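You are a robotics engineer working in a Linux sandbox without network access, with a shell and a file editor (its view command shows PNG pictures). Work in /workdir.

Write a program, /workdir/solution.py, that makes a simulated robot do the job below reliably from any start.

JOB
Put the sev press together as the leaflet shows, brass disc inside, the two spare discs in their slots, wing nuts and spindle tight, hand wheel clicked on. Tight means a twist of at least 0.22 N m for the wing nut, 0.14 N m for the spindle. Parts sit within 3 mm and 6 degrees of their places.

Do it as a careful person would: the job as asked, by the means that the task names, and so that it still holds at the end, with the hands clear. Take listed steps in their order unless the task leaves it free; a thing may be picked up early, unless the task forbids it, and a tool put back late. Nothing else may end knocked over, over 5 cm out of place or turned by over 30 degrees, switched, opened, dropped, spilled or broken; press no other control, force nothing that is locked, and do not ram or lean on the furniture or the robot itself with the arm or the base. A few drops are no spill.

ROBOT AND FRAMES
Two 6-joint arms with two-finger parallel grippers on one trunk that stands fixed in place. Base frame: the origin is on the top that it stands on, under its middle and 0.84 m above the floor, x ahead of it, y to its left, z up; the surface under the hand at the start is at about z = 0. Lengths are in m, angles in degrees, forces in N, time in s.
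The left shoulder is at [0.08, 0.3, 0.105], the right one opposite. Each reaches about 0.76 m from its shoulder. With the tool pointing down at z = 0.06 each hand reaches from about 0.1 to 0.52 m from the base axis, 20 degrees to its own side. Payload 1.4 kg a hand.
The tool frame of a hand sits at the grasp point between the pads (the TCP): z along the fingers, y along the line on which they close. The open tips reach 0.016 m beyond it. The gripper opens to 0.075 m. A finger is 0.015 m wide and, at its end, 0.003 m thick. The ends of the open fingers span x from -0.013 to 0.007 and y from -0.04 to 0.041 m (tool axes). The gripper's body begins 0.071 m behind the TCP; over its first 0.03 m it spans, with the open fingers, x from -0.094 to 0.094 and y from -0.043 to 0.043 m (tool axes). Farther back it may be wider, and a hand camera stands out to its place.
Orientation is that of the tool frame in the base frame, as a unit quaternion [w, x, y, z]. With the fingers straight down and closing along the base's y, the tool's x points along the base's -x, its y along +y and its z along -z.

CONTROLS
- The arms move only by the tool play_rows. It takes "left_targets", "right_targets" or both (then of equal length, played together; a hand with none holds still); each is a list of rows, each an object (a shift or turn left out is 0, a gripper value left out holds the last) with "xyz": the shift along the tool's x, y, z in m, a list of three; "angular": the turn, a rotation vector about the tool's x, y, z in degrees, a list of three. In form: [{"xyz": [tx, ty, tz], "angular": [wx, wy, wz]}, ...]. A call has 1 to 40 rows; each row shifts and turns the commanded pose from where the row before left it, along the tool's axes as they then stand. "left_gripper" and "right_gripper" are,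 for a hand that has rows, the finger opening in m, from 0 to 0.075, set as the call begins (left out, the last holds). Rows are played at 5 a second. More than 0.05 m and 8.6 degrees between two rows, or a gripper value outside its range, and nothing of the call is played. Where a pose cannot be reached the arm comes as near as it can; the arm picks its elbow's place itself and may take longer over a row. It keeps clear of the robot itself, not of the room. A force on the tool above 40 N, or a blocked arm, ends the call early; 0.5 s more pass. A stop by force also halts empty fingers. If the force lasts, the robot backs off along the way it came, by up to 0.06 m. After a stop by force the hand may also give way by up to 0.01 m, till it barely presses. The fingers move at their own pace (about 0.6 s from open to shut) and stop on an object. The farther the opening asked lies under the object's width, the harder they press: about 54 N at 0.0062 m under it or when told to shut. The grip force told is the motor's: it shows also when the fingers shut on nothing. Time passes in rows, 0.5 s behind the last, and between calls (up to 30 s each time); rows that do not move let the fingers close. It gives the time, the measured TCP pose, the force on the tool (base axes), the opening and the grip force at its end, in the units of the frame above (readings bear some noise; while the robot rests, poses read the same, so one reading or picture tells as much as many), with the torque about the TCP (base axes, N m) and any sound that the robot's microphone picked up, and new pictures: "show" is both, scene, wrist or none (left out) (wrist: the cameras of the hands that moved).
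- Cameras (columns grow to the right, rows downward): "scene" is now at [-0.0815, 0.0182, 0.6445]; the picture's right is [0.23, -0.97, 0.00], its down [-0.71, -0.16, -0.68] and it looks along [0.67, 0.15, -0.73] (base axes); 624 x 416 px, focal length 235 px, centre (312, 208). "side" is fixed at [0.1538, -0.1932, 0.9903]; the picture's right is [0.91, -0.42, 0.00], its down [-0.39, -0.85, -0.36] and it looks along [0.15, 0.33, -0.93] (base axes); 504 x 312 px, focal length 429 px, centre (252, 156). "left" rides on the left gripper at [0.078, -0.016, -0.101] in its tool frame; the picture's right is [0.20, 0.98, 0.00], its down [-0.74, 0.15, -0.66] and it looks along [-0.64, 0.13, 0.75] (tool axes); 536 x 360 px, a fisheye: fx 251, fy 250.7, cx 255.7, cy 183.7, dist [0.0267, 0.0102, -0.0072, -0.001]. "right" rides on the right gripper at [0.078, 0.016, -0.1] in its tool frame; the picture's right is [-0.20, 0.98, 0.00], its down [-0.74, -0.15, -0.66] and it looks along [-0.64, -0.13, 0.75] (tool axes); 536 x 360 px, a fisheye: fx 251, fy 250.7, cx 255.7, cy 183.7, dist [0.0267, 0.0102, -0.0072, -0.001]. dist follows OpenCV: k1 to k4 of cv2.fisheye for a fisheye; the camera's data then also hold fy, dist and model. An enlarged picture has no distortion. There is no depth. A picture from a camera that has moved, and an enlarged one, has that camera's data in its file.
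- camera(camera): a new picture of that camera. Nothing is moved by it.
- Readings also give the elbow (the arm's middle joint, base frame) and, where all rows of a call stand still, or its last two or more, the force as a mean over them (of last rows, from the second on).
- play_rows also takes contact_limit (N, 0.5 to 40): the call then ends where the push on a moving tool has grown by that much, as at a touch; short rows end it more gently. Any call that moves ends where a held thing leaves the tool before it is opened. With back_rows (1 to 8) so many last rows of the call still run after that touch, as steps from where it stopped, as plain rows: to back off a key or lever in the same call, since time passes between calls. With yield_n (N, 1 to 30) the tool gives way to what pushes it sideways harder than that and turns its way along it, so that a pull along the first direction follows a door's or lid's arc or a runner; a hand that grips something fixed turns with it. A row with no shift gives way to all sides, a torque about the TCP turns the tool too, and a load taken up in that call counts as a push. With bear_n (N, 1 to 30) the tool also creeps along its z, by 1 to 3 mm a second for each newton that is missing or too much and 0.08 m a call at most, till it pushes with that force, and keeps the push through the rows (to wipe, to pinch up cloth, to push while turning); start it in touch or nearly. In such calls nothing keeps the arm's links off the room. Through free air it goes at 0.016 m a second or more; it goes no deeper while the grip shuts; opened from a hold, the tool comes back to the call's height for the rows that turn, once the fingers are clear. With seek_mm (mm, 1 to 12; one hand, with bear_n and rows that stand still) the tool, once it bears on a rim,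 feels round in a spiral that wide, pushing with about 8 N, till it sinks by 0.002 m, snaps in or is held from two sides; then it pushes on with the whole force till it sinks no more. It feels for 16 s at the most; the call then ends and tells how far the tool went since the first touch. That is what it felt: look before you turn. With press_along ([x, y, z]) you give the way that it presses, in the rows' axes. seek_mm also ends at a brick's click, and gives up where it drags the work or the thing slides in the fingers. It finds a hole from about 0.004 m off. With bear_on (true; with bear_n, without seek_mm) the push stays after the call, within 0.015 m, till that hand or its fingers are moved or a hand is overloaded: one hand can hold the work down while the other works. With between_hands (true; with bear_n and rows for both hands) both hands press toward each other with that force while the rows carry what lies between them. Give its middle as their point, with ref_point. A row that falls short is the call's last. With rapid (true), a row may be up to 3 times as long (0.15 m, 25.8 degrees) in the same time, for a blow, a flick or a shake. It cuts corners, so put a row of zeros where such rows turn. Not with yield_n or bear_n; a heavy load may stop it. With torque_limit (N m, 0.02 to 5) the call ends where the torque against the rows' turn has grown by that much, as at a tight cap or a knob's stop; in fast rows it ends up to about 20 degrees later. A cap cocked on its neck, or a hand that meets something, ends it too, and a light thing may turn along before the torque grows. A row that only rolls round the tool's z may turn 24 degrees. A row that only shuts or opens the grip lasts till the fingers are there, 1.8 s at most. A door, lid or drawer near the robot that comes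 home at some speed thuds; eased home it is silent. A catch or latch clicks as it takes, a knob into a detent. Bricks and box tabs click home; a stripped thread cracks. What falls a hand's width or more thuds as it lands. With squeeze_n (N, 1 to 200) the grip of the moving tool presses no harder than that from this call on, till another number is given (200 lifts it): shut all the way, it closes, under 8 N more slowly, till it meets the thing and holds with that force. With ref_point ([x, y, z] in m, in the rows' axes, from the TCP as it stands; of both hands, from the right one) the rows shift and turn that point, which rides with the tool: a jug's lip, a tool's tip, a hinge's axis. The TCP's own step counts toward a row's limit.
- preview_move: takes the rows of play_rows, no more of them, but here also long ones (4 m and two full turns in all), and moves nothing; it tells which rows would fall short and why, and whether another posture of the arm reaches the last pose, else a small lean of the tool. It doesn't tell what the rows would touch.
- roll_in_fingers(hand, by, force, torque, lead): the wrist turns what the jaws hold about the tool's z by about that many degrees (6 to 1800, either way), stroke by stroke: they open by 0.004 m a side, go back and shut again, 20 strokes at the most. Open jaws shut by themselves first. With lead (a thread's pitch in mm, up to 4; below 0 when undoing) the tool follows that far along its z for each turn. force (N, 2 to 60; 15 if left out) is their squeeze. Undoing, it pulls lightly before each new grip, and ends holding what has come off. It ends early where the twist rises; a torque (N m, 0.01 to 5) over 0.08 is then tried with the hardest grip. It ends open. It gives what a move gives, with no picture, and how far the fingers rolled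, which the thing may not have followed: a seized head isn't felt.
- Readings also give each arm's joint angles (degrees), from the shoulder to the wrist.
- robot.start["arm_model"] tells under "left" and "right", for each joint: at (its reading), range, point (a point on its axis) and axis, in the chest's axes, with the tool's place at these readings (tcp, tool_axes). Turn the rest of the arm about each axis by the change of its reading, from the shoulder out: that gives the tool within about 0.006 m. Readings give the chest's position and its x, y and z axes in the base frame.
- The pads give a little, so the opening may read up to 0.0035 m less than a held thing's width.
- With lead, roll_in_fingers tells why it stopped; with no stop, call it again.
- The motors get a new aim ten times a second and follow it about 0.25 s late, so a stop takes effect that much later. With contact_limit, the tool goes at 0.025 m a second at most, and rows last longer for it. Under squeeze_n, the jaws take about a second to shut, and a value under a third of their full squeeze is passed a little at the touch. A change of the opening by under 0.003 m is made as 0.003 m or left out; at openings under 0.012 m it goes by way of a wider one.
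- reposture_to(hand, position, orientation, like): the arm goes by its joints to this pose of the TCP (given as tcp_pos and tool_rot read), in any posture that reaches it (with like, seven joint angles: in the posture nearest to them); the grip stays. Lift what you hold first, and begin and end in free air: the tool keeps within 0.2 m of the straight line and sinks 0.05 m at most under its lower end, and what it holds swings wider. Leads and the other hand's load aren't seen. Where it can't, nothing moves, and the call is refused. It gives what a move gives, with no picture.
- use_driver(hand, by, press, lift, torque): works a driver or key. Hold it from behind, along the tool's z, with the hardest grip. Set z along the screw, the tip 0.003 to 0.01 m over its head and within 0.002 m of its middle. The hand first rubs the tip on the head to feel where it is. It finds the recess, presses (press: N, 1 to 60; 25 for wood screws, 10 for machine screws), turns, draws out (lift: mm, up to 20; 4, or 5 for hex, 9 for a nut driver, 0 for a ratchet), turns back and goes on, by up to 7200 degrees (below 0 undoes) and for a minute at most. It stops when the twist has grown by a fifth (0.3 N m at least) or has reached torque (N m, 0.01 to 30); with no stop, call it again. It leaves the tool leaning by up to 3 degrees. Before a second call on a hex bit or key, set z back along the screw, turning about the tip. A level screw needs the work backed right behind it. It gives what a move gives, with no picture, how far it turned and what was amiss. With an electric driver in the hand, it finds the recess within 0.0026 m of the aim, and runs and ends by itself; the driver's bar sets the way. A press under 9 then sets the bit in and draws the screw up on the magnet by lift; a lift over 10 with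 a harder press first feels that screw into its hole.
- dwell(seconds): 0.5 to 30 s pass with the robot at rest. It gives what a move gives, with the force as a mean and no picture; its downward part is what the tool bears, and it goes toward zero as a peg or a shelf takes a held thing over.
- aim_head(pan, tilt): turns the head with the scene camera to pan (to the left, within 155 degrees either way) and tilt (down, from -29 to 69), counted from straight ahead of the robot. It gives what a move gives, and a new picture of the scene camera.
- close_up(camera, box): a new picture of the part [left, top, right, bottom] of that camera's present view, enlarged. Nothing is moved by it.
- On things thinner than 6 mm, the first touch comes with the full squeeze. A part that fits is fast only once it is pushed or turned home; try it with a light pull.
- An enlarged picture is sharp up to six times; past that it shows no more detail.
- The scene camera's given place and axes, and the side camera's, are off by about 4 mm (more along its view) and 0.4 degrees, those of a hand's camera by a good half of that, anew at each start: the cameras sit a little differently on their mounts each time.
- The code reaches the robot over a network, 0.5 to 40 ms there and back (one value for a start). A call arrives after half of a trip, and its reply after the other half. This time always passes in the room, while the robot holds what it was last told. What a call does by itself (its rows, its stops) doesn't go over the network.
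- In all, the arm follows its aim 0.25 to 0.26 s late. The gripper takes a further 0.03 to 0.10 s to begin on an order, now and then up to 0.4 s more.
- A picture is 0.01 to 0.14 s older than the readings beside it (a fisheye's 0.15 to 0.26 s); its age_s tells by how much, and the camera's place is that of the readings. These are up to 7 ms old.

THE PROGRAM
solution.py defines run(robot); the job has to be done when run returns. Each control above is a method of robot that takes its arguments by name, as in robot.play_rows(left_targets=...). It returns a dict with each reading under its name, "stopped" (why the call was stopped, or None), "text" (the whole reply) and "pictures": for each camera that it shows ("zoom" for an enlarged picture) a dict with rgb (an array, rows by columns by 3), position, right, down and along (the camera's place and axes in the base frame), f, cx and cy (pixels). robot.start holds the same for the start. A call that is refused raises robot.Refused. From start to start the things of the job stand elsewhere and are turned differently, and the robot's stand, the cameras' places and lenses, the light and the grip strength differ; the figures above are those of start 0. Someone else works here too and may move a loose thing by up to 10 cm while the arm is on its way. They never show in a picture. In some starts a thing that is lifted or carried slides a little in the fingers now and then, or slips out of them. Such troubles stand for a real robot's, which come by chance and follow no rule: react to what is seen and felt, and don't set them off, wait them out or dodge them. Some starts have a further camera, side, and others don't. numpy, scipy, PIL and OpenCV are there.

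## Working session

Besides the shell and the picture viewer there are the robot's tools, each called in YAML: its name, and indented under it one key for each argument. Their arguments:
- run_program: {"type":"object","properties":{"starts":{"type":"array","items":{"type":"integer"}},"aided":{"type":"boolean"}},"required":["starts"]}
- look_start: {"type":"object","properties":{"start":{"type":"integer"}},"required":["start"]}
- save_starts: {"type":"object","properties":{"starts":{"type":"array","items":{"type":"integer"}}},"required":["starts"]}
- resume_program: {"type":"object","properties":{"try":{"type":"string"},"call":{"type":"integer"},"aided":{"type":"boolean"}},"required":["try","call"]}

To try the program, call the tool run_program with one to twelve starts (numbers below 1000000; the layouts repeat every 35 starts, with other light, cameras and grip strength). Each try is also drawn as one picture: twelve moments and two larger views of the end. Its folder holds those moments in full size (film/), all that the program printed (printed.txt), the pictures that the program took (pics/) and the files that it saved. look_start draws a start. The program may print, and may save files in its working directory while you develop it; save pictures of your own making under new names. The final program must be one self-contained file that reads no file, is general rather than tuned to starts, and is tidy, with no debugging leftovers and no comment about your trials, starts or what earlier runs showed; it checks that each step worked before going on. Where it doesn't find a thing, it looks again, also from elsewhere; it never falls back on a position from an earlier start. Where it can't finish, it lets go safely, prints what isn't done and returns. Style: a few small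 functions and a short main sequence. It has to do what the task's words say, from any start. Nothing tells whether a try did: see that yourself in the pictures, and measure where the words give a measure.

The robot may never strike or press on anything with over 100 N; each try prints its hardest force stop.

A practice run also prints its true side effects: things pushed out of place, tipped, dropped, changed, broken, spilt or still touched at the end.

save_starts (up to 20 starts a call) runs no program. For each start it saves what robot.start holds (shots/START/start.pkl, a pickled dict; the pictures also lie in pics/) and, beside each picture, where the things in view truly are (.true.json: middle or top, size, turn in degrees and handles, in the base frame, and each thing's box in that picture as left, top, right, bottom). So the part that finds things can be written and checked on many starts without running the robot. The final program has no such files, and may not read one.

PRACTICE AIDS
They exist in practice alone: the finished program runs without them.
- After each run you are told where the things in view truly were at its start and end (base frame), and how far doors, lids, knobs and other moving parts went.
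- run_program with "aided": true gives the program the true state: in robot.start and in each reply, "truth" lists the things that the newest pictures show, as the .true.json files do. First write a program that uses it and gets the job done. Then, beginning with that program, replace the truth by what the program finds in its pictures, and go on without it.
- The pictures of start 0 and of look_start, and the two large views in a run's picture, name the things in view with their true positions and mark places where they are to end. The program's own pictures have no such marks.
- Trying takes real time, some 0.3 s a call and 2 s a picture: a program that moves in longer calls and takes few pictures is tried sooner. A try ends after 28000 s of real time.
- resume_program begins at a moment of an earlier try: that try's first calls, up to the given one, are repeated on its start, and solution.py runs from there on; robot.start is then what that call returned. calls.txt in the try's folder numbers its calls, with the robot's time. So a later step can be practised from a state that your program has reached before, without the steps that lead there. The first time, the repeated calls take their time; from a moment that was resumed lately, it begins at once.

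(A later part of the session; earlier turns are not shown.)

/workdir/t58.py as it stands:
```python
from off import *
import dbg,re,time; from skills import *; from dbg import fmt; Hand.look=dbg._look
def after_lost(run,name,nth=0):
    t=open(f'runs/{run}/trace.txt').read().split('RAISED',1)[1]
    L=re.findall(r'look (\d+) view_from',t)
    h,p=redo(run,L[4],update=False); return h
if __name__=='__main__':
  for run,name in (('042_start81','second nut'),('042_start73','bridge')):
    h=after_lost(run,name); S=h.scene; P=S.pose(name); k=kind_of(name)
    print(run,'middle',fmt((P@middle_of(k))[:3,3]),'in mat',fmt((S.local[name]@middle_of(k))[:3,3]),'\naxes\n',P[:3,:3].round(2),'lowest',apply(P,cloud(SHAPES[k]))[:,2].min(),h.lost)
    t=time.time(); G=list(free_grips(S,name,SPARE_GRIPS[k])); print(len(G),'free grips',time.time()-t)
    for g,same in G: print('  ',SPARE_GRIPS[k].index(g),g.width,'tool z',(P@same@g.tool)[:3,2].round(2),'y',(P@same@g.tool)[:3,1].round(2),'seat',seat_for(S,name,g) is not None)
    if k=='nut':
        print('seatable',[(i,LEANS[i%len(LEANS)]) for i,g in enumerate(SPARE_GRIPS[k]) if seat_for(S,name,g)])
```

```bash
cd /workdir && cat core.py
```

```text
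"""Puts the sev press together with the left arm, guided by its hand camera.

Lengths are in mm and angles in degrees. Every part has a model of its edges.
One Kalman filter fits these models to the pictures; it tracks the parts
together with the errors of the joint readings and of the camera's mount.
"""
from contextlib import suppress
from copy import copy, deepcopy
from itertools import islice, product

import cv2
import numpy as np
from numpy.linalg import inv, norm
from scipy.spatial import ConvexHull


class Trouble(Exception):
    """A step did not work."""


class Slip(Trouble):
    """The fingers have lost their part."""


# -------------------------------------------------------------------- geometry

def frame(xyz=(0, 0, 0), turn=(0, 0, 0)):
    """A pose from a place and a rotation vector."""
    pose = np.eye(4)
    pose[:3, :3] = cv2.Rodrigues(np.radians(np.array(turn, float)))[0]
    pose[:3, 3] = xyz
    return pose


def turn_of(pose):
    rot = pose[:3, :3]
    axis = np.array([rot[2, 1] - rot[1, 2], rot[0, 2] - rot[2, 0], rot[1, 0] - rot[0, 1]])
    return np.degrees(np.arctan2(norm(axis), np.trace(rot) - 1)) * axis / (norm(axis) + 1e-15)


def yaw_of(pose):
    return np.degrees(np.arctan2(pose[1, 0], pose[0, 0]))


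def spin(yaw):
    return frame(turn=(0, 0, yaw))


def raised(pose, height):
    return frame((0, 0, height)) @ pose


def apply(pose, points):
    return np.asarray(points) @ pose[:3, :3].T + pose[:3, 3]


def adjoint(pose):
    """Maps a small motion in a pose's own axes to a motion of the room."""
    rot = pose[:3, :3]
    return np.block([[rot, np.radians(np.cross(pose[:3, 3], rot.T).T)], [np.zeros((3, 3)), rot]])


def apart(a, b):
    """How far two poses differ, with a degree counted as 2 mm."""
    return norm((a - b)[:3, 3]) + 2 * norm(turn_of(inv(a) @ b))


def between(start, goal, step, angle=8.0):
    """Evenly spaced poses after start, up to goal."""
    shift, turn = goal[:3, 3] - start[:3, 3], turn_of(inv(start) @ goal)
    count = int(max(1, np.ceil(norm(shift) / step), np.ceil(norm(turn) / angle)))
    return [frame(shift * k / count) @ start @ frame(turn=turn * k / count) for k in range(1, count + 1)]


def circle(radius, x=0, y=0, corners=32):
    angles = np.arange(corners) * 2 * np.pi / corners
    return np.c_[x + radius * np.cos(angles), y + radius * np.sin(angles)]


def rect(x0, x1, y0, y1):
    return np.array([[x1, y1], [x0, y1], [x0, y0], [x1, y0]], float)


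def at_height(outline, z):
    return np.c_[outline, np.full(len(outline), z)]


def planes_of(points):
    return np.unique(ConvexHull(points).equations.round(6), axis=0)


class Solid:
    """A convex prism with holes. Edges: t top, b bottom, s sides, h rims of holes."""

    def __init__(self, outline, z0, z1, holes=(), top=None, pose=np.eye(4), edges='tbsh'):
        self.low = apply(pose, at_height(outline, z0))
        self.high = apply(pose, at_height(outline if top is None else top, z1))
        self.corners = np.r_[self.low, self.high]
        self.centre = self.corners.mean(0)
        self.radius = norm(self.corners - self.centre, axis=1).max()
        self.planes = planes_of(self.corners)
        taper = 1 if top is None else norm(outline) / norm(top)
        self.holes = [planes_of(apply(pose, np.r_[at_height(h * taper, z0 - 1), at_height(h, z1 + 1)])) for h in holes]
        rims = [apply(pose, at_height(h, z1)) for h in holes]
        self.loops = [self.high] * ('t' in edges) + [self.low] * ('b' in edges) + rims * ('h' in edges)
        self.sides = 's' in edges

    def segments(self, eye):
        found = [np.stack([loop, np.roll(loop, -1, 0)], 1) for loop in self.loops]
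        normal = np.cross(np.roll(self.low, -1, 0) - self.low, self.high - self.low)
        normal /= norm(normal, axis=1)[:, None]
        facing = ((eye - self.low) * normal).sum(1) > 0
        shown = (facing != np.roll(facing, 1)) | ((normal * np.roll(normal, 1, 0)).sum(1) < 0.5)
        return np.concatenate(found + [np.stack([self.low, self.high], 1)[shown & self.sides]])

    def hides(self, points, eye):
        length = norm(eye - points, axis=1)
        ray = (eye - points) / length[:, None]
        near = norm(np.cross(ray, self.centre - eye), axis=1) < self.radius

        def crossing(planes):
            slope = ray[near] @ planes[:, :3].T
            slope[np.abs(slope) < 1e-9] = 1e-9
            t = -(points[near] @ planes[:, :3].T + planes[:, 3]) / slope
            first, last = np.where(slope < 0, t, 0).max(1), np.where(slope > 0, t, 1e9).min(1)
            return first.clip(0), np.minimum(last, length[near])

        enter, leave = crossing(self.planes)
        depth = leave - enter
        for a, b in map(crossing, self.holes):
            depth = depth - (np.minimum(leave, b) - np.maximum(enter, a)).clip(0)
        near[near] = depth > 0.3
        return near


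class Wire:
    """A line of edges that hides nothing."""

    def __init__(self, points):
        self.corners = np.array(points, float)

    def segments(self, eye):
        return np.stack([self.corners[:-1], self.corners[1:]], 1)

    def hides(self, points, eye):
        return np.zeros(len(points), bool)


# ----------------------------------------------------------- shapes of the kit

def tube(radius, z0, z1, bore=0, y=0, corners=32, **options):
    return Solid(circle(radius, 0, y, corners), z0, z1, [circle(bore, 0, y)] if bore else [], **options)


def lozenge(half_width, half_end):
    points = np.concatenate([circle(12, s * (half_width - 12), 0, 24) for s in (1, -1)]
                            + [circle(5, s * (half_end - 5), t * 71, 16) for s in (1, -1) for t in (1, -1)])
    return points[ConvexHull(points).vertices]


def gripper_shape(width):
    cuts = [(14.5, -5, 2.5), (-1, -18, 5), (-13, -29, 7.2), (-48, -58, 22), (-62, -75, 28)]
    solids = [Solid(rect(-94, 6, -43, 43), -92, -68, edges=''), Solid(circle(31, -44, 0, 12), -200, -92, edges='')]
    for side in (1, -1):
        layers = [rect(far, 7.3, *sorted([side * width / 2, side * (width / 2 + thick)])) for _, far, thick in cuts]
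        solids += [Solid(layers[k + 1], cuts[k + 1][0], cuts[k][0], top=layers[k], edges='') for k in range(4)]
        solids.append(Solid(rect(-94, 22, *sorted([side * width / 2, side * (width / 2 + 28)])), -72, -62, edges=''))
    return solids


def finger_outline(width):
    line = np.array([(-46.13, 1.93, -31.82), (-18.29, 0, -0.87), (-4.72, 0, 15.03), (6.95, -0.28, 14.19),
                     (6.99, 2.52, 14.1), (7.35, 7.11, -12.99), (7.1, 20.78, -45.02)])
    return [Wire((line + (0, width / 2, 0)) * (1, side, 1)) for side in (1, -1)]


POST_Y = 62
UPRIGHT = frame(turn=(90, 0, 0))
WING = np.array([(6, 1.1), (10.8, 2.6), (17.2, 11.3), (17.2, 16.1), (16.1, 19.8), (9.7, 19.8), (6, 10.8)])
SHAPES = {
    'mat': [Solid(rect(-165, 154.4, -109.8, 337.2), 0, 6.3, edges='t')],
    'base': [Solid(rect(-65.2, 49.2, -84.8, 84.8), 10.4, 20.1, edges='tb'), tube(33.75, 22, 24, 31.75, edges='tbh')]
    + [tube(5.47, 22, 154.1, y=y, edges='ts') for y in (POST_Y, -POST_Y)]
    + [tube(2.93, 154.1, 175.6, y=y, edges='ts') for y in (POST_Y, -POST_Y)]
    + [Solid(rect(-54.1, -43.9, y - 26.2, y + 26.2), 22, 34.8, [rect(-51.9, -46.1, y - 24.2, y + 24.2)])
       for y in (32, -32)],
    'bowl': [Solid(circle(30.1), 2.2, 26.3, [circle(35.2)], top=circle(36.05), edges='tbs'),
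             tube(28.85, 0, 3.1, edges='t')],
    'disc': [tube(25.5, -1.5, 1.5, pose=raised(UPRIGHT, 25.5))],
    'spacer': [tube(9.88, 0.9, 50, 6.15)],
    'cradle': [Solid(lozenge(31.1, 14.2), 0.2, 5.6, [circle(20.1), circle(6.3, 0, POST_Y), circle(6.3, 0, -POST_Y)]),
               tube(29.76, 5.6, 18.5, 26.4)],
    'brass disc': [tube(25.42, 0, 3)],
    'ring': [tube(25.5, 0.7, 3.9, 21.4)],
    'barrel': [tube(25.48, 0, 69, 22.2)],
    'piston': [tube(20.95, 1.2, 14.1), tube(7.02, 14.1, 53.9)],
    'bridge': [Solid(lozenge(27.85, 13.9), 0, 7.5, [circle(3.8, 0, POST_Y), circle(3.8, 0, -POST_Y)]),
               tube(12.65, 7.5, 17.5, 6.7)],
    'nut': [tube(7.28, 0, 10.8, 3.7)] + [Solid(WING, -1.6, 1.6, pose=spin(a) @ UPRIGHT) for a in (0, 180)],
    'spindle': [tube(6, 0, 29.3, edges=''), tube(13.84, 29.3, 47.3, corners=12), tube(4.9, 47.3, 59.5)],
    'wheel': [Solid(circle(1, corners=48) * (22.5 + 1.1 * np.cos(np.arange(48) * np.pi / 3))[:, None], 9.75, 21.2),
              tube(10, 0, 9.75, edges='bs')],
}


# -------------------------------------------------------------------- pictures

class Picture:
    """A camera's picture with its lens, and the direction of the edges in it."""

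    def __init__(self, data):
        self.data, self.focal = data, data['f']
        rgb = data['rgb'].astype(np.float32)
        self.image = cv2.GaussianBlur(rgb * (100 / rgb.mean()), (0, 0), 0.7)
        self.size = np.array(rgb.shape[1::-1])
        u, _, vt = np.linalg.svd(np.array([data['right'], data['down'], data['along']]).T)
        self.pose = frame(np.array(data['position']) * 1000)
        self.pose[:3, :3] = u @ vt
        soft = cv2.GaussianBlur(self.image, (0, 0), 1.2)
        slope = (cv2.Sobel(soft, -1, 1, 0) + 1j * cv2.Sobel(soft, -1, 0, 1)) / 8
        self.grain = np.pad((slope ** 2).sum(2) / ((np.abs(slope) ** 2).sum(2) + 10), 1)

    def project(self, points):
        """Pixels of points that are given in the camera's axes."""
        data, flat, depth = self.data, points[..., :2], points[..., 2]
        if data.get('model') == 'fisheye':
            radius = norm(flat, axis=-1) + 1e-9
            angle = np.arctan2(radius, depth)
            scale = angle * np.polyval([*data['dist'][::-1], 1], angle ** 2) / radius
        else:
            scale = 1 / np.maximum(depth, 1)
        return flat * scale[..., None] * (self.focal, data.get('fy', self.focal)) + (data['cx'], data['cy'])

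    def rays(self):
        """The direction of each pixel of a fisheye picture."""
        pixels = np.dstack(np.meshgrid(*map(np.arange, self.size))) + 0.5
        flat = (pixels - (self.data['cx'], self.data['cy'])) / self.focal
        radius, angles = norm(flat, axis=2, keepdims=True) + 1e-9, np.linspace(0, 1.5, 99)
        angle = np.interp(radius, angles * np.polyval([*self.data['dist'][::-1], 1], angles ** 2), angles)
        return np.dstack([flat * np.sin(angle) / radius, np.cos(angle)])

    def shows(self, points):
        pixels = self.project(points)
        inside = ((pixels > 4) & (pixels < self.size - 5)).all(-1)
        return inside & (points[..., 2] > 0.5 * norm(points, axis=-1))

    def normals(self, points, tangents):
        along = self.project(points + 0.1 * tangents) - self.project(points)
        return np.c_[-along[:, 1], along[:, 0]] / (norm(along, axis=1)[:, None] + 1e-12)

    def nearest_edges(self, pixels, normals, reach):
        """How far along each normal an edge lies, and how clear that edge is (0 to 1)."""
        steps = np.arange(-int(2 * reach) - 3, int(2 * reach) + 4)
        line = pixels[:, None] + steps[:, None] * normals[:, None] - 0.5
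        aside = normals[:, None, ::-1] * (-1.5, 1.5)
        profile = sum(cv2.remap(self.image, (line + k * aside).astype(np.float32), None, cv2.INTER_LINEAR,
                                borderMode=cv2.BORDER_REPLICATE) for k in (-1, 0, 1)) / 3
        slope = norm(profile[:, 2:] - profile[:, :-2], axis=2) / 2
        a, b, c, steps = slope[:, :-2], slope[:, 1:-1], slope[:, 2:], steps[2:-2]
        merit = np.where((b >= a) & (b > c), np.sqrt(b), 0) * np.exp(-0.5 * (steps / reach) ** 2)
        best = np.arange(len(pixels)), merit.argmax(1)
        a, b, c = a[best], b[best], c[best]
        offset = steps[best[1]] + np.clip(0.5 * (a - c) / np.minimum(a - 2 * b + c, -1e-6), -0.5, 0.5)
        return offset, np.clip((b - 2) / 8, 0, 1) * (merit[best] > 0)

    def agreement(self, placings, normals):
        """For each placing of a model's edge points: how well the picture's edges run with them."""
        pixels = (self.project(placings) + 1).clip(0, self.size + 1).astype(int)
        return (self.grain[pixels[..., 1], pixels[..., 0]] * (normals @ (1, -1j)) ** 2).real.mean(-1)


def edge_points(picture, shape, pose, gap=4):
    """Points and tangents, in the shape's axes, of its edges as seen with it at pose in the camera's axes."""
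    ends = np.concatenate([solid.segments(inv(pose)[:3, 3]) for solid in shape])
    run = ends[:, 1] - ends[:, 0]
    length = norm(run, axis=1)
    share = length * picture.focal / norm(apply(pose, ends.mean(1)), axis=1) / gap
    total = np.r_[0, np.cumsum(share)]
    marks = np.arange(0.5, total[-1])
    k = np.searchsorted(total, marks) - 1
    points = ends[k, 0] + ((marks - total[k]) / share[k])[:, None] * run[k]
    shown = picture.shows(apply(pose, points))
    return points[shown], (run[k] / length[k, None])[shown]


def unhidden(points, bodies):
    """Which points (camera's axes) none of the bodies hides."""
    free = np.ones(len(points), bool)
    for shape, pose in bodies:
        local, eye = apply(inv(pose), points), inv(pose)[:3, 3]
        for solid in shape:
            free &= ~solid.hides(local, eye)
    return free


# ------------------------------------------------------------------------- arm

JOINT_STIFFNESS = np.radians([80, 80, 80, 10, 10, 10]) * 1000


class Kinematics:
    """The left arm's six joints."""

    def __init__(self, start):
        model, joints = start['arm_model']['left'], [0, 1, 3, 4, 5, 6]
        chest = np.array(start['chest position'])
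        self.home, self.range = np.array(model['at'])[joints], np.array(model['range'])[joints]
        self.points = (np.array(model['point'])[joints] + chest) * 1000
        self.axes = np.array([axis / norm(axis) for axis in np.array(model['axis'])[joints]])
        u, _, vt = np.linalg.svd(np.array(model['tool_axes']).T)
        self.tool = frame((np.array(model['tcp']) + chest) * 1000)
        self.tool[:3, :3] = u @ vt

    def forward(self, angles):
        """The tool's pose, the room motion per degree of each joint, and the joints' places."""
        pose, points, axes = np.eye(4), [], []
        for point, axis, angle in zip(self.points, self.axes, angles - self.home):
            points.append(apply(pose, point))
            axes.append(pose[:3, :3] @ axis)
            joint = frame(turn=axis * angle)
            joint[:3, 3] = point - joint[:3, :3] @ point
            pose = pose @ joint
        return pose @ self.tool, np.c_[np.radians(np.cross(points, axes)), axes].T, np.array(points)

    def motors(self, angles):
        """The middles of the elbow and of the two motors that stand out at the wrist."""
        _, motions, points = self.forward(angles)
        return np.array([points[2], points[3], points[4] + 40 * motions[3:, 4]])

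    def pressing(self, angles, point, force):
        """The aim at which the soft arm, stopped at these angles, presses straight down on a point."""
        motions = self.forward(angles)[1]
        lever = np.degrees(motions[2]) + np.cross(motions[3:].T, point)[:, 2]
        return self.forward(angles - force * lever / JOINT_STIFFNESS)[0]

    def inverse(self, goal, angles=None):
        """Joint angles for a pose, or None."""
        angles = self.home if angles is None else angles
        for _ in range(40):
            pose, motions, _ = self.forward(angles)
            miss = inv(pose) @ goal
            miss = np.r_[miss[:3, 3], turn_of(miss)]
            if np.abs(miss).max() < 1e-3:
                return angles
            step = np.linalg.lstsq(inv(adjoint(pose)) @ motions, miss, rcond=1e-4)[0]
            angles = angles + step * min(1, 20 / np.abs(step).max())
        return None


def read_pose(reply):
    w, *axis = reply['left_tool_rot']
    turn = np.degrees(2 * np.arctan2(norm(axis), w)) * np.array(axis) / norm(axis)
    return frame(np.array(reply['left_tcp_pos']) * 1000, turn)


# ----------------------------------------------------------------------- scene

class Scene:
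    """Poses of everything, each in the axes of its parent, with their joint uncertainty."""

    def __init__(self, kinematics, names):
        self.kinematics, names = kinematics, ['joints', 'tool', 'camera', 'fingers', *names]
        self.slots = {name: slice(6 * k, 6 * k + 6) for k, name in enumerate(names)}
        self.cov = 1e-4 * np.eye(6 * len(self.slots))
        self.shape, self.parent, self.local, self.wall = {}, {}, {}, None
        self.angles, self.offsets = kinematics.home, np.zeros(6)
        self.doubt('joints', (0.7, 1, 1.5, 2.5, 2.5, 2.5))
        self.put('tool', 'joints', np.eye(4), (0.3,) * 6)
        self.put('fingers', 'tool', np.eye(4), (0.01,) * 6)

    def doubt(self, name, sigma, axes=np.eye(4)):
        """Adds to the uncertainty of one entry, along axes that ride with it."""
        spread = adjoint(axes) * sigma
        self.cov[self.slots[name], self.slots[name]] += spread @ spread.T

    def put(self, name, parent, local, sigma, axes=np.eye(4)):
        self.parent[name], self.local[name] = parent, local
        self.cov[self.slots[name]], self.cov[:, self.slots[name]] = 0, 0
        self.doubt(name, sigma, axes)

    def chain(self, name):
        """A pose in the room, and how it moves with each entry of the state."""
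        if name in (None, 'joints'):
            pose, moves = np.eye(4), np.zeros((6, len(self.cov)))
            if name:
                pose, moves[:, :6], _ = self.kinematics.forward(self.angles + self.offsets)
            return pose, moves
        pose, moves = self.chain(self.parent[name])
        pose = pose @ self.local[name]
        moves[:, self.slots[name]] = adjoint(pose)
        return pose, moves

    def pose(self, name):
        return self.chain(name)[0]

    def shift(self, step):
        self.offsets = self.offsets + step[:6]
        for name in self.local:
            self.local[name] = self.local[name] @ frame(*step[self.slots[name]].reshape(2, 3))

    def visible_edges(self, picture, names, gap=4):
        """Per body: the points and tangents of the edges that should show."""
        view = inv(self.pose('camera'))
        poses = {name: view @ self.pose(name) for name in self.shape}
        found = {name: edge_points(picture, self.shape[name], poses[name], gap) for name in names}
        points = np.concatenate([apply(poses[name], found[name][0]) for name in names])
        free = unhidden(points, [(self.shape[name], poses[name]) for name in self.shape])
        free = np.split(free, np.cumsum([len(found[name][0]) for name in names]))
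        return {name: (found[name][0][ok], found[name][1][ok]) for name, ok in zip(names, free) if ok.sum() > 5}

    def measure(self, picture, edges, reach):
        """Per body: the misses of its edge points, their clarity, spread and dependence on the state."""
        camera, camera_moves = self.chain('camera')
        for name, (points, tangents) in edges.items():
            pose, moves = self.chain(name)
            relative = inv(camera) @ pose
            seen = apply(relative, points)
            pixels, normals = picture.project(seen), picture.normals(seen, tangents @ relative[:3, :3].T)
            miss, clear = picture.nearest_edges(pixels, normals, reach)
            nudged = picture.project(seen + np.eye(3)[:, None] / 100)
            slope = ((nudged - pixels) * normals).sum(2).T * 100
            rows = np.c_[slope, np.radians(np.cross(seen, slope))]
            spread = np.hypot(0.6, 0.15 * norm(slope, axis=1))
            yield name, miss, clear, spread, rows @ adjoint(inv(camera)) @ (moves - camera_moves)

    def update(self, pictures, names, reaches):
        """Fits the bodies' edges to pictures from one viewpoint, the enlarged ones in the last four rounds.

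        Returns how well each body fits (0 to 1).
        """
        prior, total, edges = inv(self.cov), np.zeros(len(self.cov)), []
        for left, reach in enumerate(reaches, -len(reaches)):
            if left % 4 == 0 or not edges:
                edges = [self.visible_edges(picture, names) for picture in (pictures if left >= -4 else pictures[:1])]
            found = [(*body, reach * np.sqrt(picture.focal / 250)) for picture, seen in zip(pictures, edges)
                     for body in self.measure(picture, seen, reach * np.sqrt(picture.focal / 250))]
            if not found:
                return {}
            owner, width = (np.concatenate([[body[k]] * len(body[1]) for body in found]) for k in (0, 5))
            miss, clear, spread, rows = (np.concatenate([body[k] for body in found]) for k in (1, 2, 3, 4))
            step = np.zeros(len(total))
            for narrow in (1, 0.6, 0.4, 0.4):
                weight = clear / (1 + ((miss - rows @ step) / (narrow * width)) ** 2) ** 2 / (6 * spread ** 2)
                information = (rows.T * weight) @ rows + prior
                step = np.linalg.solve(information, (rows.T * weight) @ miss - prior @ total)
            self.shift(step)
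            total += step
        self.cov = inv(information)
        self.cov = (self.cov + self.cov.T) / 2
        fits = clear * np.exp(-0.5 * ((miss - rows @ step) / (1.3 * spread)) ** 2)
        return {str(name): fits[owner == name].mean() for name in set(owner)}

    def slides(self, picture, name, axes, spins):
        """Likely poses of a held part that has slid along x and z, swung about y or spun about z of its grip's axes."""
        pose = inv(self.pose('camera')) @ self.pose(name) @ axes
        shifts = np.mgrid[-9:9:25j, :1, -9:9:25j].reshape(3, -1).T
        for points, tangents in self.visible_edges(picture, [name]).values():
            points = apply(inv(axes), points)
            normals = picture.normals(apply(pose, points), tangents @ (pose @ inv(axes))[:3, :3].T)
            for turn in product([0], np.linspace(-18, 18, 25), range(-12, 13, 4) if spins else [0]):
                placings = apply(pose @ frame(turn=turn), points) + (shifts @ pose[:3, :3].T)[:, None]
                scores = picture.agreement(placings, normals) - 0.005 * (norm(shifts, axis=1) + norm(turn) / 2)
                yield scores.max(), self.local[name] @ axes @ frame(shifts[scores.argmax()], turn) @ inv(axes)

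    def aim_camera(self, picture, names, span):
        """Finds the camera's direction roughly, within span degrees."""
        camera, moves = self.chain('camera')
        edges = [(inv(camera) @ self.pose(name), *seen) for name, seen in self.visible_edges(picture, names, 8).items()]
        points = np.concatenate([apply(pose, points) for pose, points, _ in edges])
        normals = picture.normals(points, np.concatenate([tangents @ pose[:3, :3].T for pose, _, tangents in edges]))
        steps = np.arange(-span, span + 0.1, 0.7)
        turns = np.stack(np.meshgrid(steps, steps, steps[::2]), -1).reshape(-1, 3)
        scores = [picture.agreement(points - np.cross(np.radians(some)[:, None], points), normals)
                  for some in np.array_split(turns, 20)]
        rows = camera[:3, :3].T @ moves[3:]
        gain = self.cov @ rows.T @ inv(rows @ self.cov @ rows.T + 0.5 * np.eye(3))
        self.shift(gain @ turns[np.concatenate(scores).argmax()])


def own_edges(picture, shape, seen):
    """Points (camera's axes) and normals of the edges that a shape alone would show."""
    points, tangents = edge_points(picture, shape, seen, 3)
    free = unhidden(apply(seen, points), [(shape, seen)])
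    points = apply(seen, points[free])
    return points, picture.normals(points, tangents[free] @ seen[:3, :3].T)


def search(picture, camera, shape, centre, span, yaws, step=2.0):
    """The best fit of an upright shape, as (score, pose), for each yaw and each tile within span of a pose."""
    count = np.ceil(span / step / 20 - 0.5)
    tiles, grid = np.arange(-count, count + 1) * 20 * step, np.mgrid[-10:11, -10:11, :1].reshape(3, -1).T * step
    for x, y, yaw in product(tiles, tiles, yaws):
        pose = frame((x, y, 0)) @ centre @ spin(yaw)
        points, normals = own_edges(picture, shape, inv(camera) @ pose)
        if len(points) > 12:
            skip = 1 + len(points) // 150
            scores = picture.agreement(points[::skip] + (grid @ camera[:3, :3])[:, None], normals[::skip])
            yield scores.max(), frame(grid[scores.argmax()]) @ pose


def best_of(found, count, gap=36):
    """The poses of the best fits that differ clearly from each other."""
    poses = []
    for _, pose in sorted(found, key=lambda fit: -fit[0]):
        if len(poses) < count and all(apart(pose, other) > gap for other in poses):
            poses.append(pose)
    return poses


class Changes:
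    """What is new in a picture since an earlier one, apart from some bodies. Each comes with its camera's pose."""

    def __init__(self, picture, camera, earlier, earlier_camera, ignored):
        self.picture, self.camera, rays = picture, camera, picture.rays()
        self.rays = rays @ camera[:3, :3].T
        pixels = earlier.project(apply(inv(earlier_camera), self.on_level(self.rays, 15))) - 0.5
        old = cv2.remap(earlier.image, pixels.astype(np.float32), None, cv2.INTER_LINEAR)
        old, new = (light - 0.8 * light.mean(2, keepdims=True) for light in np.log([old + 15, picture.image + 15]))
        excess = norm(np.maximum(cv2.erode(old, None) - new, new - cv2.dilate(old, None)).clip(0), axis=2)
        hidden = ~unhidden(500 * rays.reshape(-1, 3), ignored).reshape(excess.shape)
        hidden |= ((pixels < 2) | (pixels > picture.size - 3)).any(2) | (rays[..., 2] < 0.5)
        self.gain = ((excess - 0.12) / 0.15).clip(-0.4, 1) * (1 - cv2.dilate(np.float32(hidden), None, iterations=8))
        self.grain = picture.grain[1:-1, 1:-1] * cv2.dilate(np.float32(self.gain > 0), None, iterations=4)

    def on_level(self, rays, height):
        return self.camera[:3, 3] + rays * (self.camera[2, 3] - height) / np.maximum(-rays[..., 2:], 0.1)

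    def spots(self, near, count):
        """The directions of the largest changed patches, of those near a point rather than far ones."""
        weight = cv2.GaussianBlur(self.gain.clip(0), (0, 0), 12)
        ground = self.on_level(self.rays, 15)
        for _ in range(count):
            peak = np.unravel_index((weight * np.exp(-norm(ground - near, axis=2) / 120)).argmax(), weight.shape)
            if weight[peak] > 0.02:
                yield self.rays[peak]
            weight = weight * (norm(ground - ground[peak], axis=2) > 40)

    def match(self, shape, surface, pose):
        """Shifts a shape to where it best covers the change and follows its edges. Returns (score, pose)."""
        picture, seen = self.picture, inv(self.camera) @ pose
        points, normals = own_edges(picture, shape, seen)
        shifts = np.mgrid[-20:21:2, -20:21:2, :1].reshape(3, -1).T
        middle = apply(seen, surface.mean(0))
        moves = picture.project(middle + shifts @ self.camera[:3, :3]) - picture.project(middle)
        cells = np.unique(picture.project(apply(seen, surface)) // 4, axis=0) * 4 + 2

        def read(image, pixels):
            pixels = (pixels + moves[:, None]).clip(0, picture.size - 1).astype(int)
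            return image[pixels[..., 1], pixels[..., 0]]

        edges = (read(self.grain, picture.project(points)) @ (normals @ (1, -1j)) ** 2).real
        scores = read(self.gain, cells).sum(1) + 1.5 * edges
        return scores.max(), frame(shifts[scores.argmax()]) @ pose
```

```bash
cd /workdir && cat off.py && cat drops2.py && cat old/dev_wrapper.py && timeout 500 python t58.py
```

```text
# offline: redo a look, back-project pixels
import pickle,glob,sys
from hand import *
import hand as H
np.set_printoptions(precision=2,suppress=True,linewidth=200)
def redo(run,k,update=True,fix=None):
    d=pickle.load(open(sorted(glob.glob(f'runs/{run}*/ov/{int(k):03d}.pkl'),key=len)[0],'rb'))
    h=Hand.__new__(Hand); h.held=None; vars(h).update(pickle.loads(d['before']))
    S=h.scene
    if isinstance(h.held,tuple):
        import skills; h.held=h.held[0]; h.grip=skills.grip_of(h.held)
    S.shape['base']=SHAPES['base']
    for n in HOLDERS:
        if n in S.shape: S.shape[n]=SHAPES[HOLDERS[n][0]]
    pics=[Picture(p) for p in d['pics']]
    h.pictures=lambda *a: pics; h.seen=pics
    if fix: fix(h)
    if update: Hand.look(h,**d['kw'])
    return h,pics
def ray(h,pic,uv,to='base'):
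    C=inv(h.scene.pose(to))@h.scene.pose('camera'); d=pic.data
    v=np.array([(uv[0]-d['cx'])/d['f'],(uv[1]-d['cy'])/d['f'],1]); return C[:3,3],C[:3,:3]@v
def at_z(h,pic,uv,z,to='base'):
    o,v=ray(h,pic,uv,to); return o+v*(z-o[2])/v[2]
def over(h,pic,uv,xy,to='base'):
    o,v=ray(h,pic,uv,to); t=((np.array(xy)-o[:2])@v[:2])/(v[:2]@v[:2]); return o+v*t
# practice only: let parts go on the way, and let the program recover
import dbg
from dbg import *
class Dropper(Proxy):
    armed=None
    def play_rows(s,**a):
        f=Proxy.__getattr__(s,'play_rows'); who=[sys._getframe(k).f_code.co_name for k in range(1,6)]
        if not(s.armed and 'bring' in who and 'travel' in who): return f(**a)
        h,R=s.armed; s.armed=None; rows=a['left_targets']; k=int(R.integers(1,len(rows)))
        f(left_targets=rows[:k]); f(left_targets=rows[k:k+1]+[{}]*2,left_gripper=min(h.width+12,75)/1000)
        r=dict(f(left_targets=[{}]*3,left_gripper=0.0)); r['stopped']='the held thing left the tool'; print(f'DROP {h.held} row {k}/{len(rows)}'); return r
_find=K.find_lost; _grasp=K.grasp; _twist=K.twist
def find_lost(h,name):
    t=time.process_time()
    try: _find(h,name)
    finally: P=h.scene.local[name]; print(f' found {fmt((P@middle_of(kind_of(name)))[:3,3],0)} tilt {np.degrees(np.arccos((P@middle_of(kind_of(name)))[2,2])):.0f} #{h.robot.n} L{N[0]} {time.process_time()-t:.0f}s')
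def grasp(h,name,g,same,seat=None):
    if g is not grip_of(name): print(f" spare lean {np.degrees(np.arctan2(*((inv(g.axes)@g.tool)[[0,2],2]*(1,-1)))):.0f} w{g.width}",seat and seat.release)
    _grasp(h,name,g,same,seat)
class Enough(Exception): pass
def twist(h,name,*a):
    twist.n[name]=twist.n.get(name,0)+1
    if twist.n[name]>2: _twist(h,name,*a); h.play([],width=46,rest=3); h.move(raised(h.pose,30)); raise Enough
    return _twist(h,name,*a)
twist.n={}
def go(robot,plan,FROM=None,FIRST='bowl'):
    install(); K.find_lost=find_lost; K.grasp=grasp; K.twist=twist
    seed=int(os.getcwd().split('start')[-1]); R=np.random.default_rng(seed); names=plan(seed) if callable(plan) else plan
    if FROM: h=restore(robot,f'/workdir/runs/{FROM}/ck_{FIRST}.pkl'); h.robot=Dropper(robot,h.robot.n)
    else: h=Hand(Dropper(robot)); find_kit(h); gauge_camera(h); survey(h)
    L=list(SEATS)
    for name in L[L.index(FIRST):max(map(L.index,names))+1]:
        if name in L[:3] and name not in names: continue
        h.robot.armed=(h,R) if name in names else None
        try: persist(h,name); name in names and print('OK',name)
        except Enough: name in names and print('OK',name)
        except Trouble as t:
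            print('FAILED',name)
            if name not in L[:3] or h.held: return
import sys; sys.path.insert(0,'/workdir')
def run(robot):
    import dbg; dbg.go(robot)
042_start81 middle [239.4 70.7 16.1] in mat [-113.8 -52.7 15.7] 
axes
 [[ 0.93 -0.31  0.21]
 [-0.2   0.05  0.98]
 [-0.32 -0.95 -0.02]] lowest 8.456505960270468 set()
0 free grips 0.306995153427124
seatable [(0, 20), (1, 35), (2, 50), (3, 60), (4, 70), (5, 80), (6, 90), (9, -15), (10, -30), (11, -45), (12, -60), (13, -75), (19, 20), (20, 35), (21, 50), (22, 60), (23, 70), (24, 80), (25, 90), (29, -30), (30, -45), (31, -60), (32, -75)]
042_start73 middle [324.6 62.8 20.0] in mat [-38.6 8.6 19.5] 
axes
 [[ 0.97 -0.2   0.11]
 [ 0.2   0.98  0.03]
 [-0.11 -0.01  0.99]] lowest 8.285254381107807 set()
0 free grips 0.22282171249389648
```

```bash
cd /workdir; cat judge.py
```

```text
# summary of a batch from its folders
import sys,glob,re
for d in sorted(glob.glob(f'runs/{sys.argv[1]}_*')):
    print(d,open(d+'/printed.txt').read().replace('\n',' | ')[:400])
```

```bash
cd /workdir && ls runs/037_start5 runs/042_start78 | head -60; cat dbg.py; for s in 037_start5 037_start8 042_start78; do echo $s; tail -n 12 runs/$s/printed.txt; done
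```

```text
runs/037_start5:
calls.txt
ck_barrel.pkl
ck_brass disc.pkl
ck_cradle.pkl
ck_first spacer.pkl
ck_piston.pkl
ck_ring.pkl
ck_second spacer.pkl
film
film.png
looks.txt
ov
pics
printed.txt
solution.py
trace.txt

runs/042_start78:
calls.txt
ck_barrel.pkl
ck_bowl.pkl
ck_brass disc.pkl
ck_bridge.pkl
ck_cradle.pkl
ck_first nut.pkl
ck_first spacer.pkl
ck_piston.pkl
ck_rel_piston.pkl
ck_ribbon disc.pkl
ck_ring.pkl
ck_second nut.pkl
ck_second spacer.pkl
ck_spindle.pkl
ck_star disc.pkl
ck_wheel.pkl
film
film.png
looks.txt
ov
pics
printed.txt
solution.py
trace.txt
# development helpers: overlays, truth comparison, saving state
import pickle, time, sys, os
import hand as H
import skills as K
from skills import *
from mont import mont
np.set_printoptions(precision=2,suppress=True,linewidth=200)
N=[0]; T0=time.time(); CUR=[None]
def overlay(scene,pic,names=None):
    im=pic.data['rgb'][...,::-1].copy(); im=cv2.convertScaleAbs(im,alpha=max(1,95/im.mean()))
    view=inv(scene.pose('camera'))
    for n,(P,_) in scene.visible_edges(pic,names or list(k for k in scene.shape if k!='fingers'),5).items():
        for u,v in (pic.project(apply(view@scene.pose(n),P))-.5).round().astype(int): im[v,u]=(255,0,255)
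    return im
def rel(scene,name,to='base'):
    E=inv(scene.pose(to))@scene.pose(name); return np.r_[E[:3,3],turn_of(E)]
def vec(E): return np.r_[E[:3,3],turn_of(E)]
def state(hand,skip=('before',)):
    return pickle.dumps({k:v for k,v in vars(hand).items() if k not in('robot','seen','reply',*skip)})
def log(*a): print(*a,file=open('trace.txt','a'))
def fmt(v,n=1): return '['+' '.join(f'{x:.{n}f}' for x in v)+']'
_look=Hand.look; _play=Hand.play
def look(self,*a,**k):
    before=state(self); p0=self.pose; f=_look(self,*a,**k); N[0]+=1; os.makedirs('ov',exist_ok=True); S=self.scene; n=CUR[0]
    pickle.dump(dict(before=before,pics=[p.data for p in self.seen],kw=k),open(f'ov/{N[0]:03d}.pkl','wb'))
    who=sys._getframe(1).f_code.co_name; who=sys._getframe(2).f_code.co_name if who in('see','look_at_seat','fit_at','seated') else who
    print(f"look {N[0]} {who} t={self.reply['time']:.0f} d={vec(inv(p0)@self.pose)}",' '.join(f'{n[:3]+n[-2:]}:{v*100:.0f}' for n,v in sorted(f.items())),file=open('looks.txt','a'))
    if n: log(f"   look {N[0]} {who} {n} fit {f.get(n,0):.2f} base {f.get('base',0):.2f} at {fmt(rel(S,n))}", f"inhand {fmt(np.r_[apply(S.local[n],K.grip_of(n).point)-K.grip_of(n).spot,turn_of(S.local[n]@K.grip_of(n).tool)])}" if S.parent[n]=='tool' else '')
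    return f
def play(self,poses,width=None,rest=0,**k):
    st='RAISED'
    try: st=_play(self,poses,width,rest,**k)
    finally:
        S=self.scene; r=self.reply; n=self.held or 'tool'
        who=sys._getframe(1).f_code.co_name; who=sys._getframe(2).f_code.co_name if who in('move','swing') else who
        log(f"#{self.robot.n} t{r['time']:.0f} {who} n{len(poses)} {n} {fmt(rel(S,n))} miss {fmt((self.pose-poses[-1])[:3,3]) if len(poses) else ''} w{self.width:.1f}/{r['left_grip_force']:.0f} F{fmt(r['left_wrist_force'])} Tz{r['left_wrist_torque'][2]}",(st or '')[:60],r['stopped'] if st=='RAISED' else '',r.get('heard',''))
    if st and 'torque grew' not in st: print('STOP',self.robot.n,st[:90])
    return st
class Proxy:
    def __init__(s,r,n=0): s.r=r; s.n=n; s.truth=None; s.start=r.start; s.Refused=r.Refused
    def __getattr__(s,k):
        def f(**a):
            s.n+=1; r=getattr(s.r,k)(**a)
            if r.get('truth') and k=='camera': s.truth=r['truth']
            return r
        return f
def checkpoint(h,name):
    CUR[0]=name.replace('rel_',''); pickle.dump((h.robot.n,N[0],state(h,())),open(f'ck_{name}.pkl','wb')); log('=====',name,h.robot.n,f'real {time.time()-T0:.0f}')
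def restore(robot,path):
    n,N[0],st=pickle.load(open(path,'rb')); h=Hand.__new__(Hand); h.lost=set(); h.before={}; vars(h).update(pickle.loads(st)); h.robot=Proxy(robot,n); h.reply=robot.start
    for k in HOLDERS: h.scene.shape[k]=SHAPES[HOLDERS[k][0]]
    return h
_persist=K.persist
def persist(h,name):
    checkpoint(h,name); _persist(h,name); line=f"{name} #{h.robot.n} t{h.reply['time']:.0f} {fmt(rel(h.scene,name))} {h.fits.get(name,0):.2f}"; log('DONE',line)
    if h.robot.truth: log('TRUTH',[(t['name'],t['centre'],t['foot_top_z'],t['tilt']) for t in h.robot.truth if t.get('tilt')])
_release=K.release
def release(h,parent):
    if h.held=='piston': checkpoint(h,'rel_piston')
    _release(h,parent)
def install():
    K.release=release; Hand.look=look; Hand.play=play; K.persist=persist
def go(robot,FROM=None,FIRST='bowl',LAST='wheel'):
    install()
    if not FROM and LAST=='wheel': return K.run(Proxy(robot))
    if FROM: h=restore(robot,f'/workdir/runs/{FROM}/ck_{FIRST}.pkl')
    else: h=Hand(Proxy(robot)); find_kit(h); gauge_camera(h); survey(h)
    L=list(SEATS)
    try:
        for n in L[L.index(FIRST):L.index(LAST)+1]: persist(h,n)
    except Trouble as t: return print('FAILED',n,t)
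    checkpoint(h,L[min(L.index(LAST)+1,14)])
037_start5
 found [-120 -33 34] tilt 91 #283 L66 18s
 spare lean -75 w51 83.7
OK barrel
DROP piston row 12/15
piston: it has slipped from the fingers
 found [-26 6 36] tilt 0 #424 L104 16s
piston: the piston is not in sight
 found [-26 6 36] tilt 0 #475 L118 17s
piston: the piston is not in sight
 found [-26 6 36] tilt 0 #526 L132 17s
piston: the piston is not in sight
FAILED piston
037_start8
first nut: it has slipped from the fingers
 found [-128 -27 18] tilt 0 #456 L83 16s
OK first nut
DROP spindle row 4/14
spindle: it has slipped from the fingers
 found [-51 110 38] tilt 0 #587 L106 11s
spindle: the spindle is not in sight
 found [-51 110 38] tilt 0 #610 L110 11s
spindle: the spindle is not in sight
 found [-51 110 38] tilt 0 #631 L114 11s
spindle: the spindle is not in sight
FAILED spindle
042_start78
cradle: the fingers have missed the cradle
wheel: it has slipped from the fingers
wheel: the wheel is not in sight
wheel: the wheel is not in sight
wheel: the wheel is not in sight
wheel: the wheel is not in sight
Stopped: the wheel is not in sight.
Not done: wheel
```

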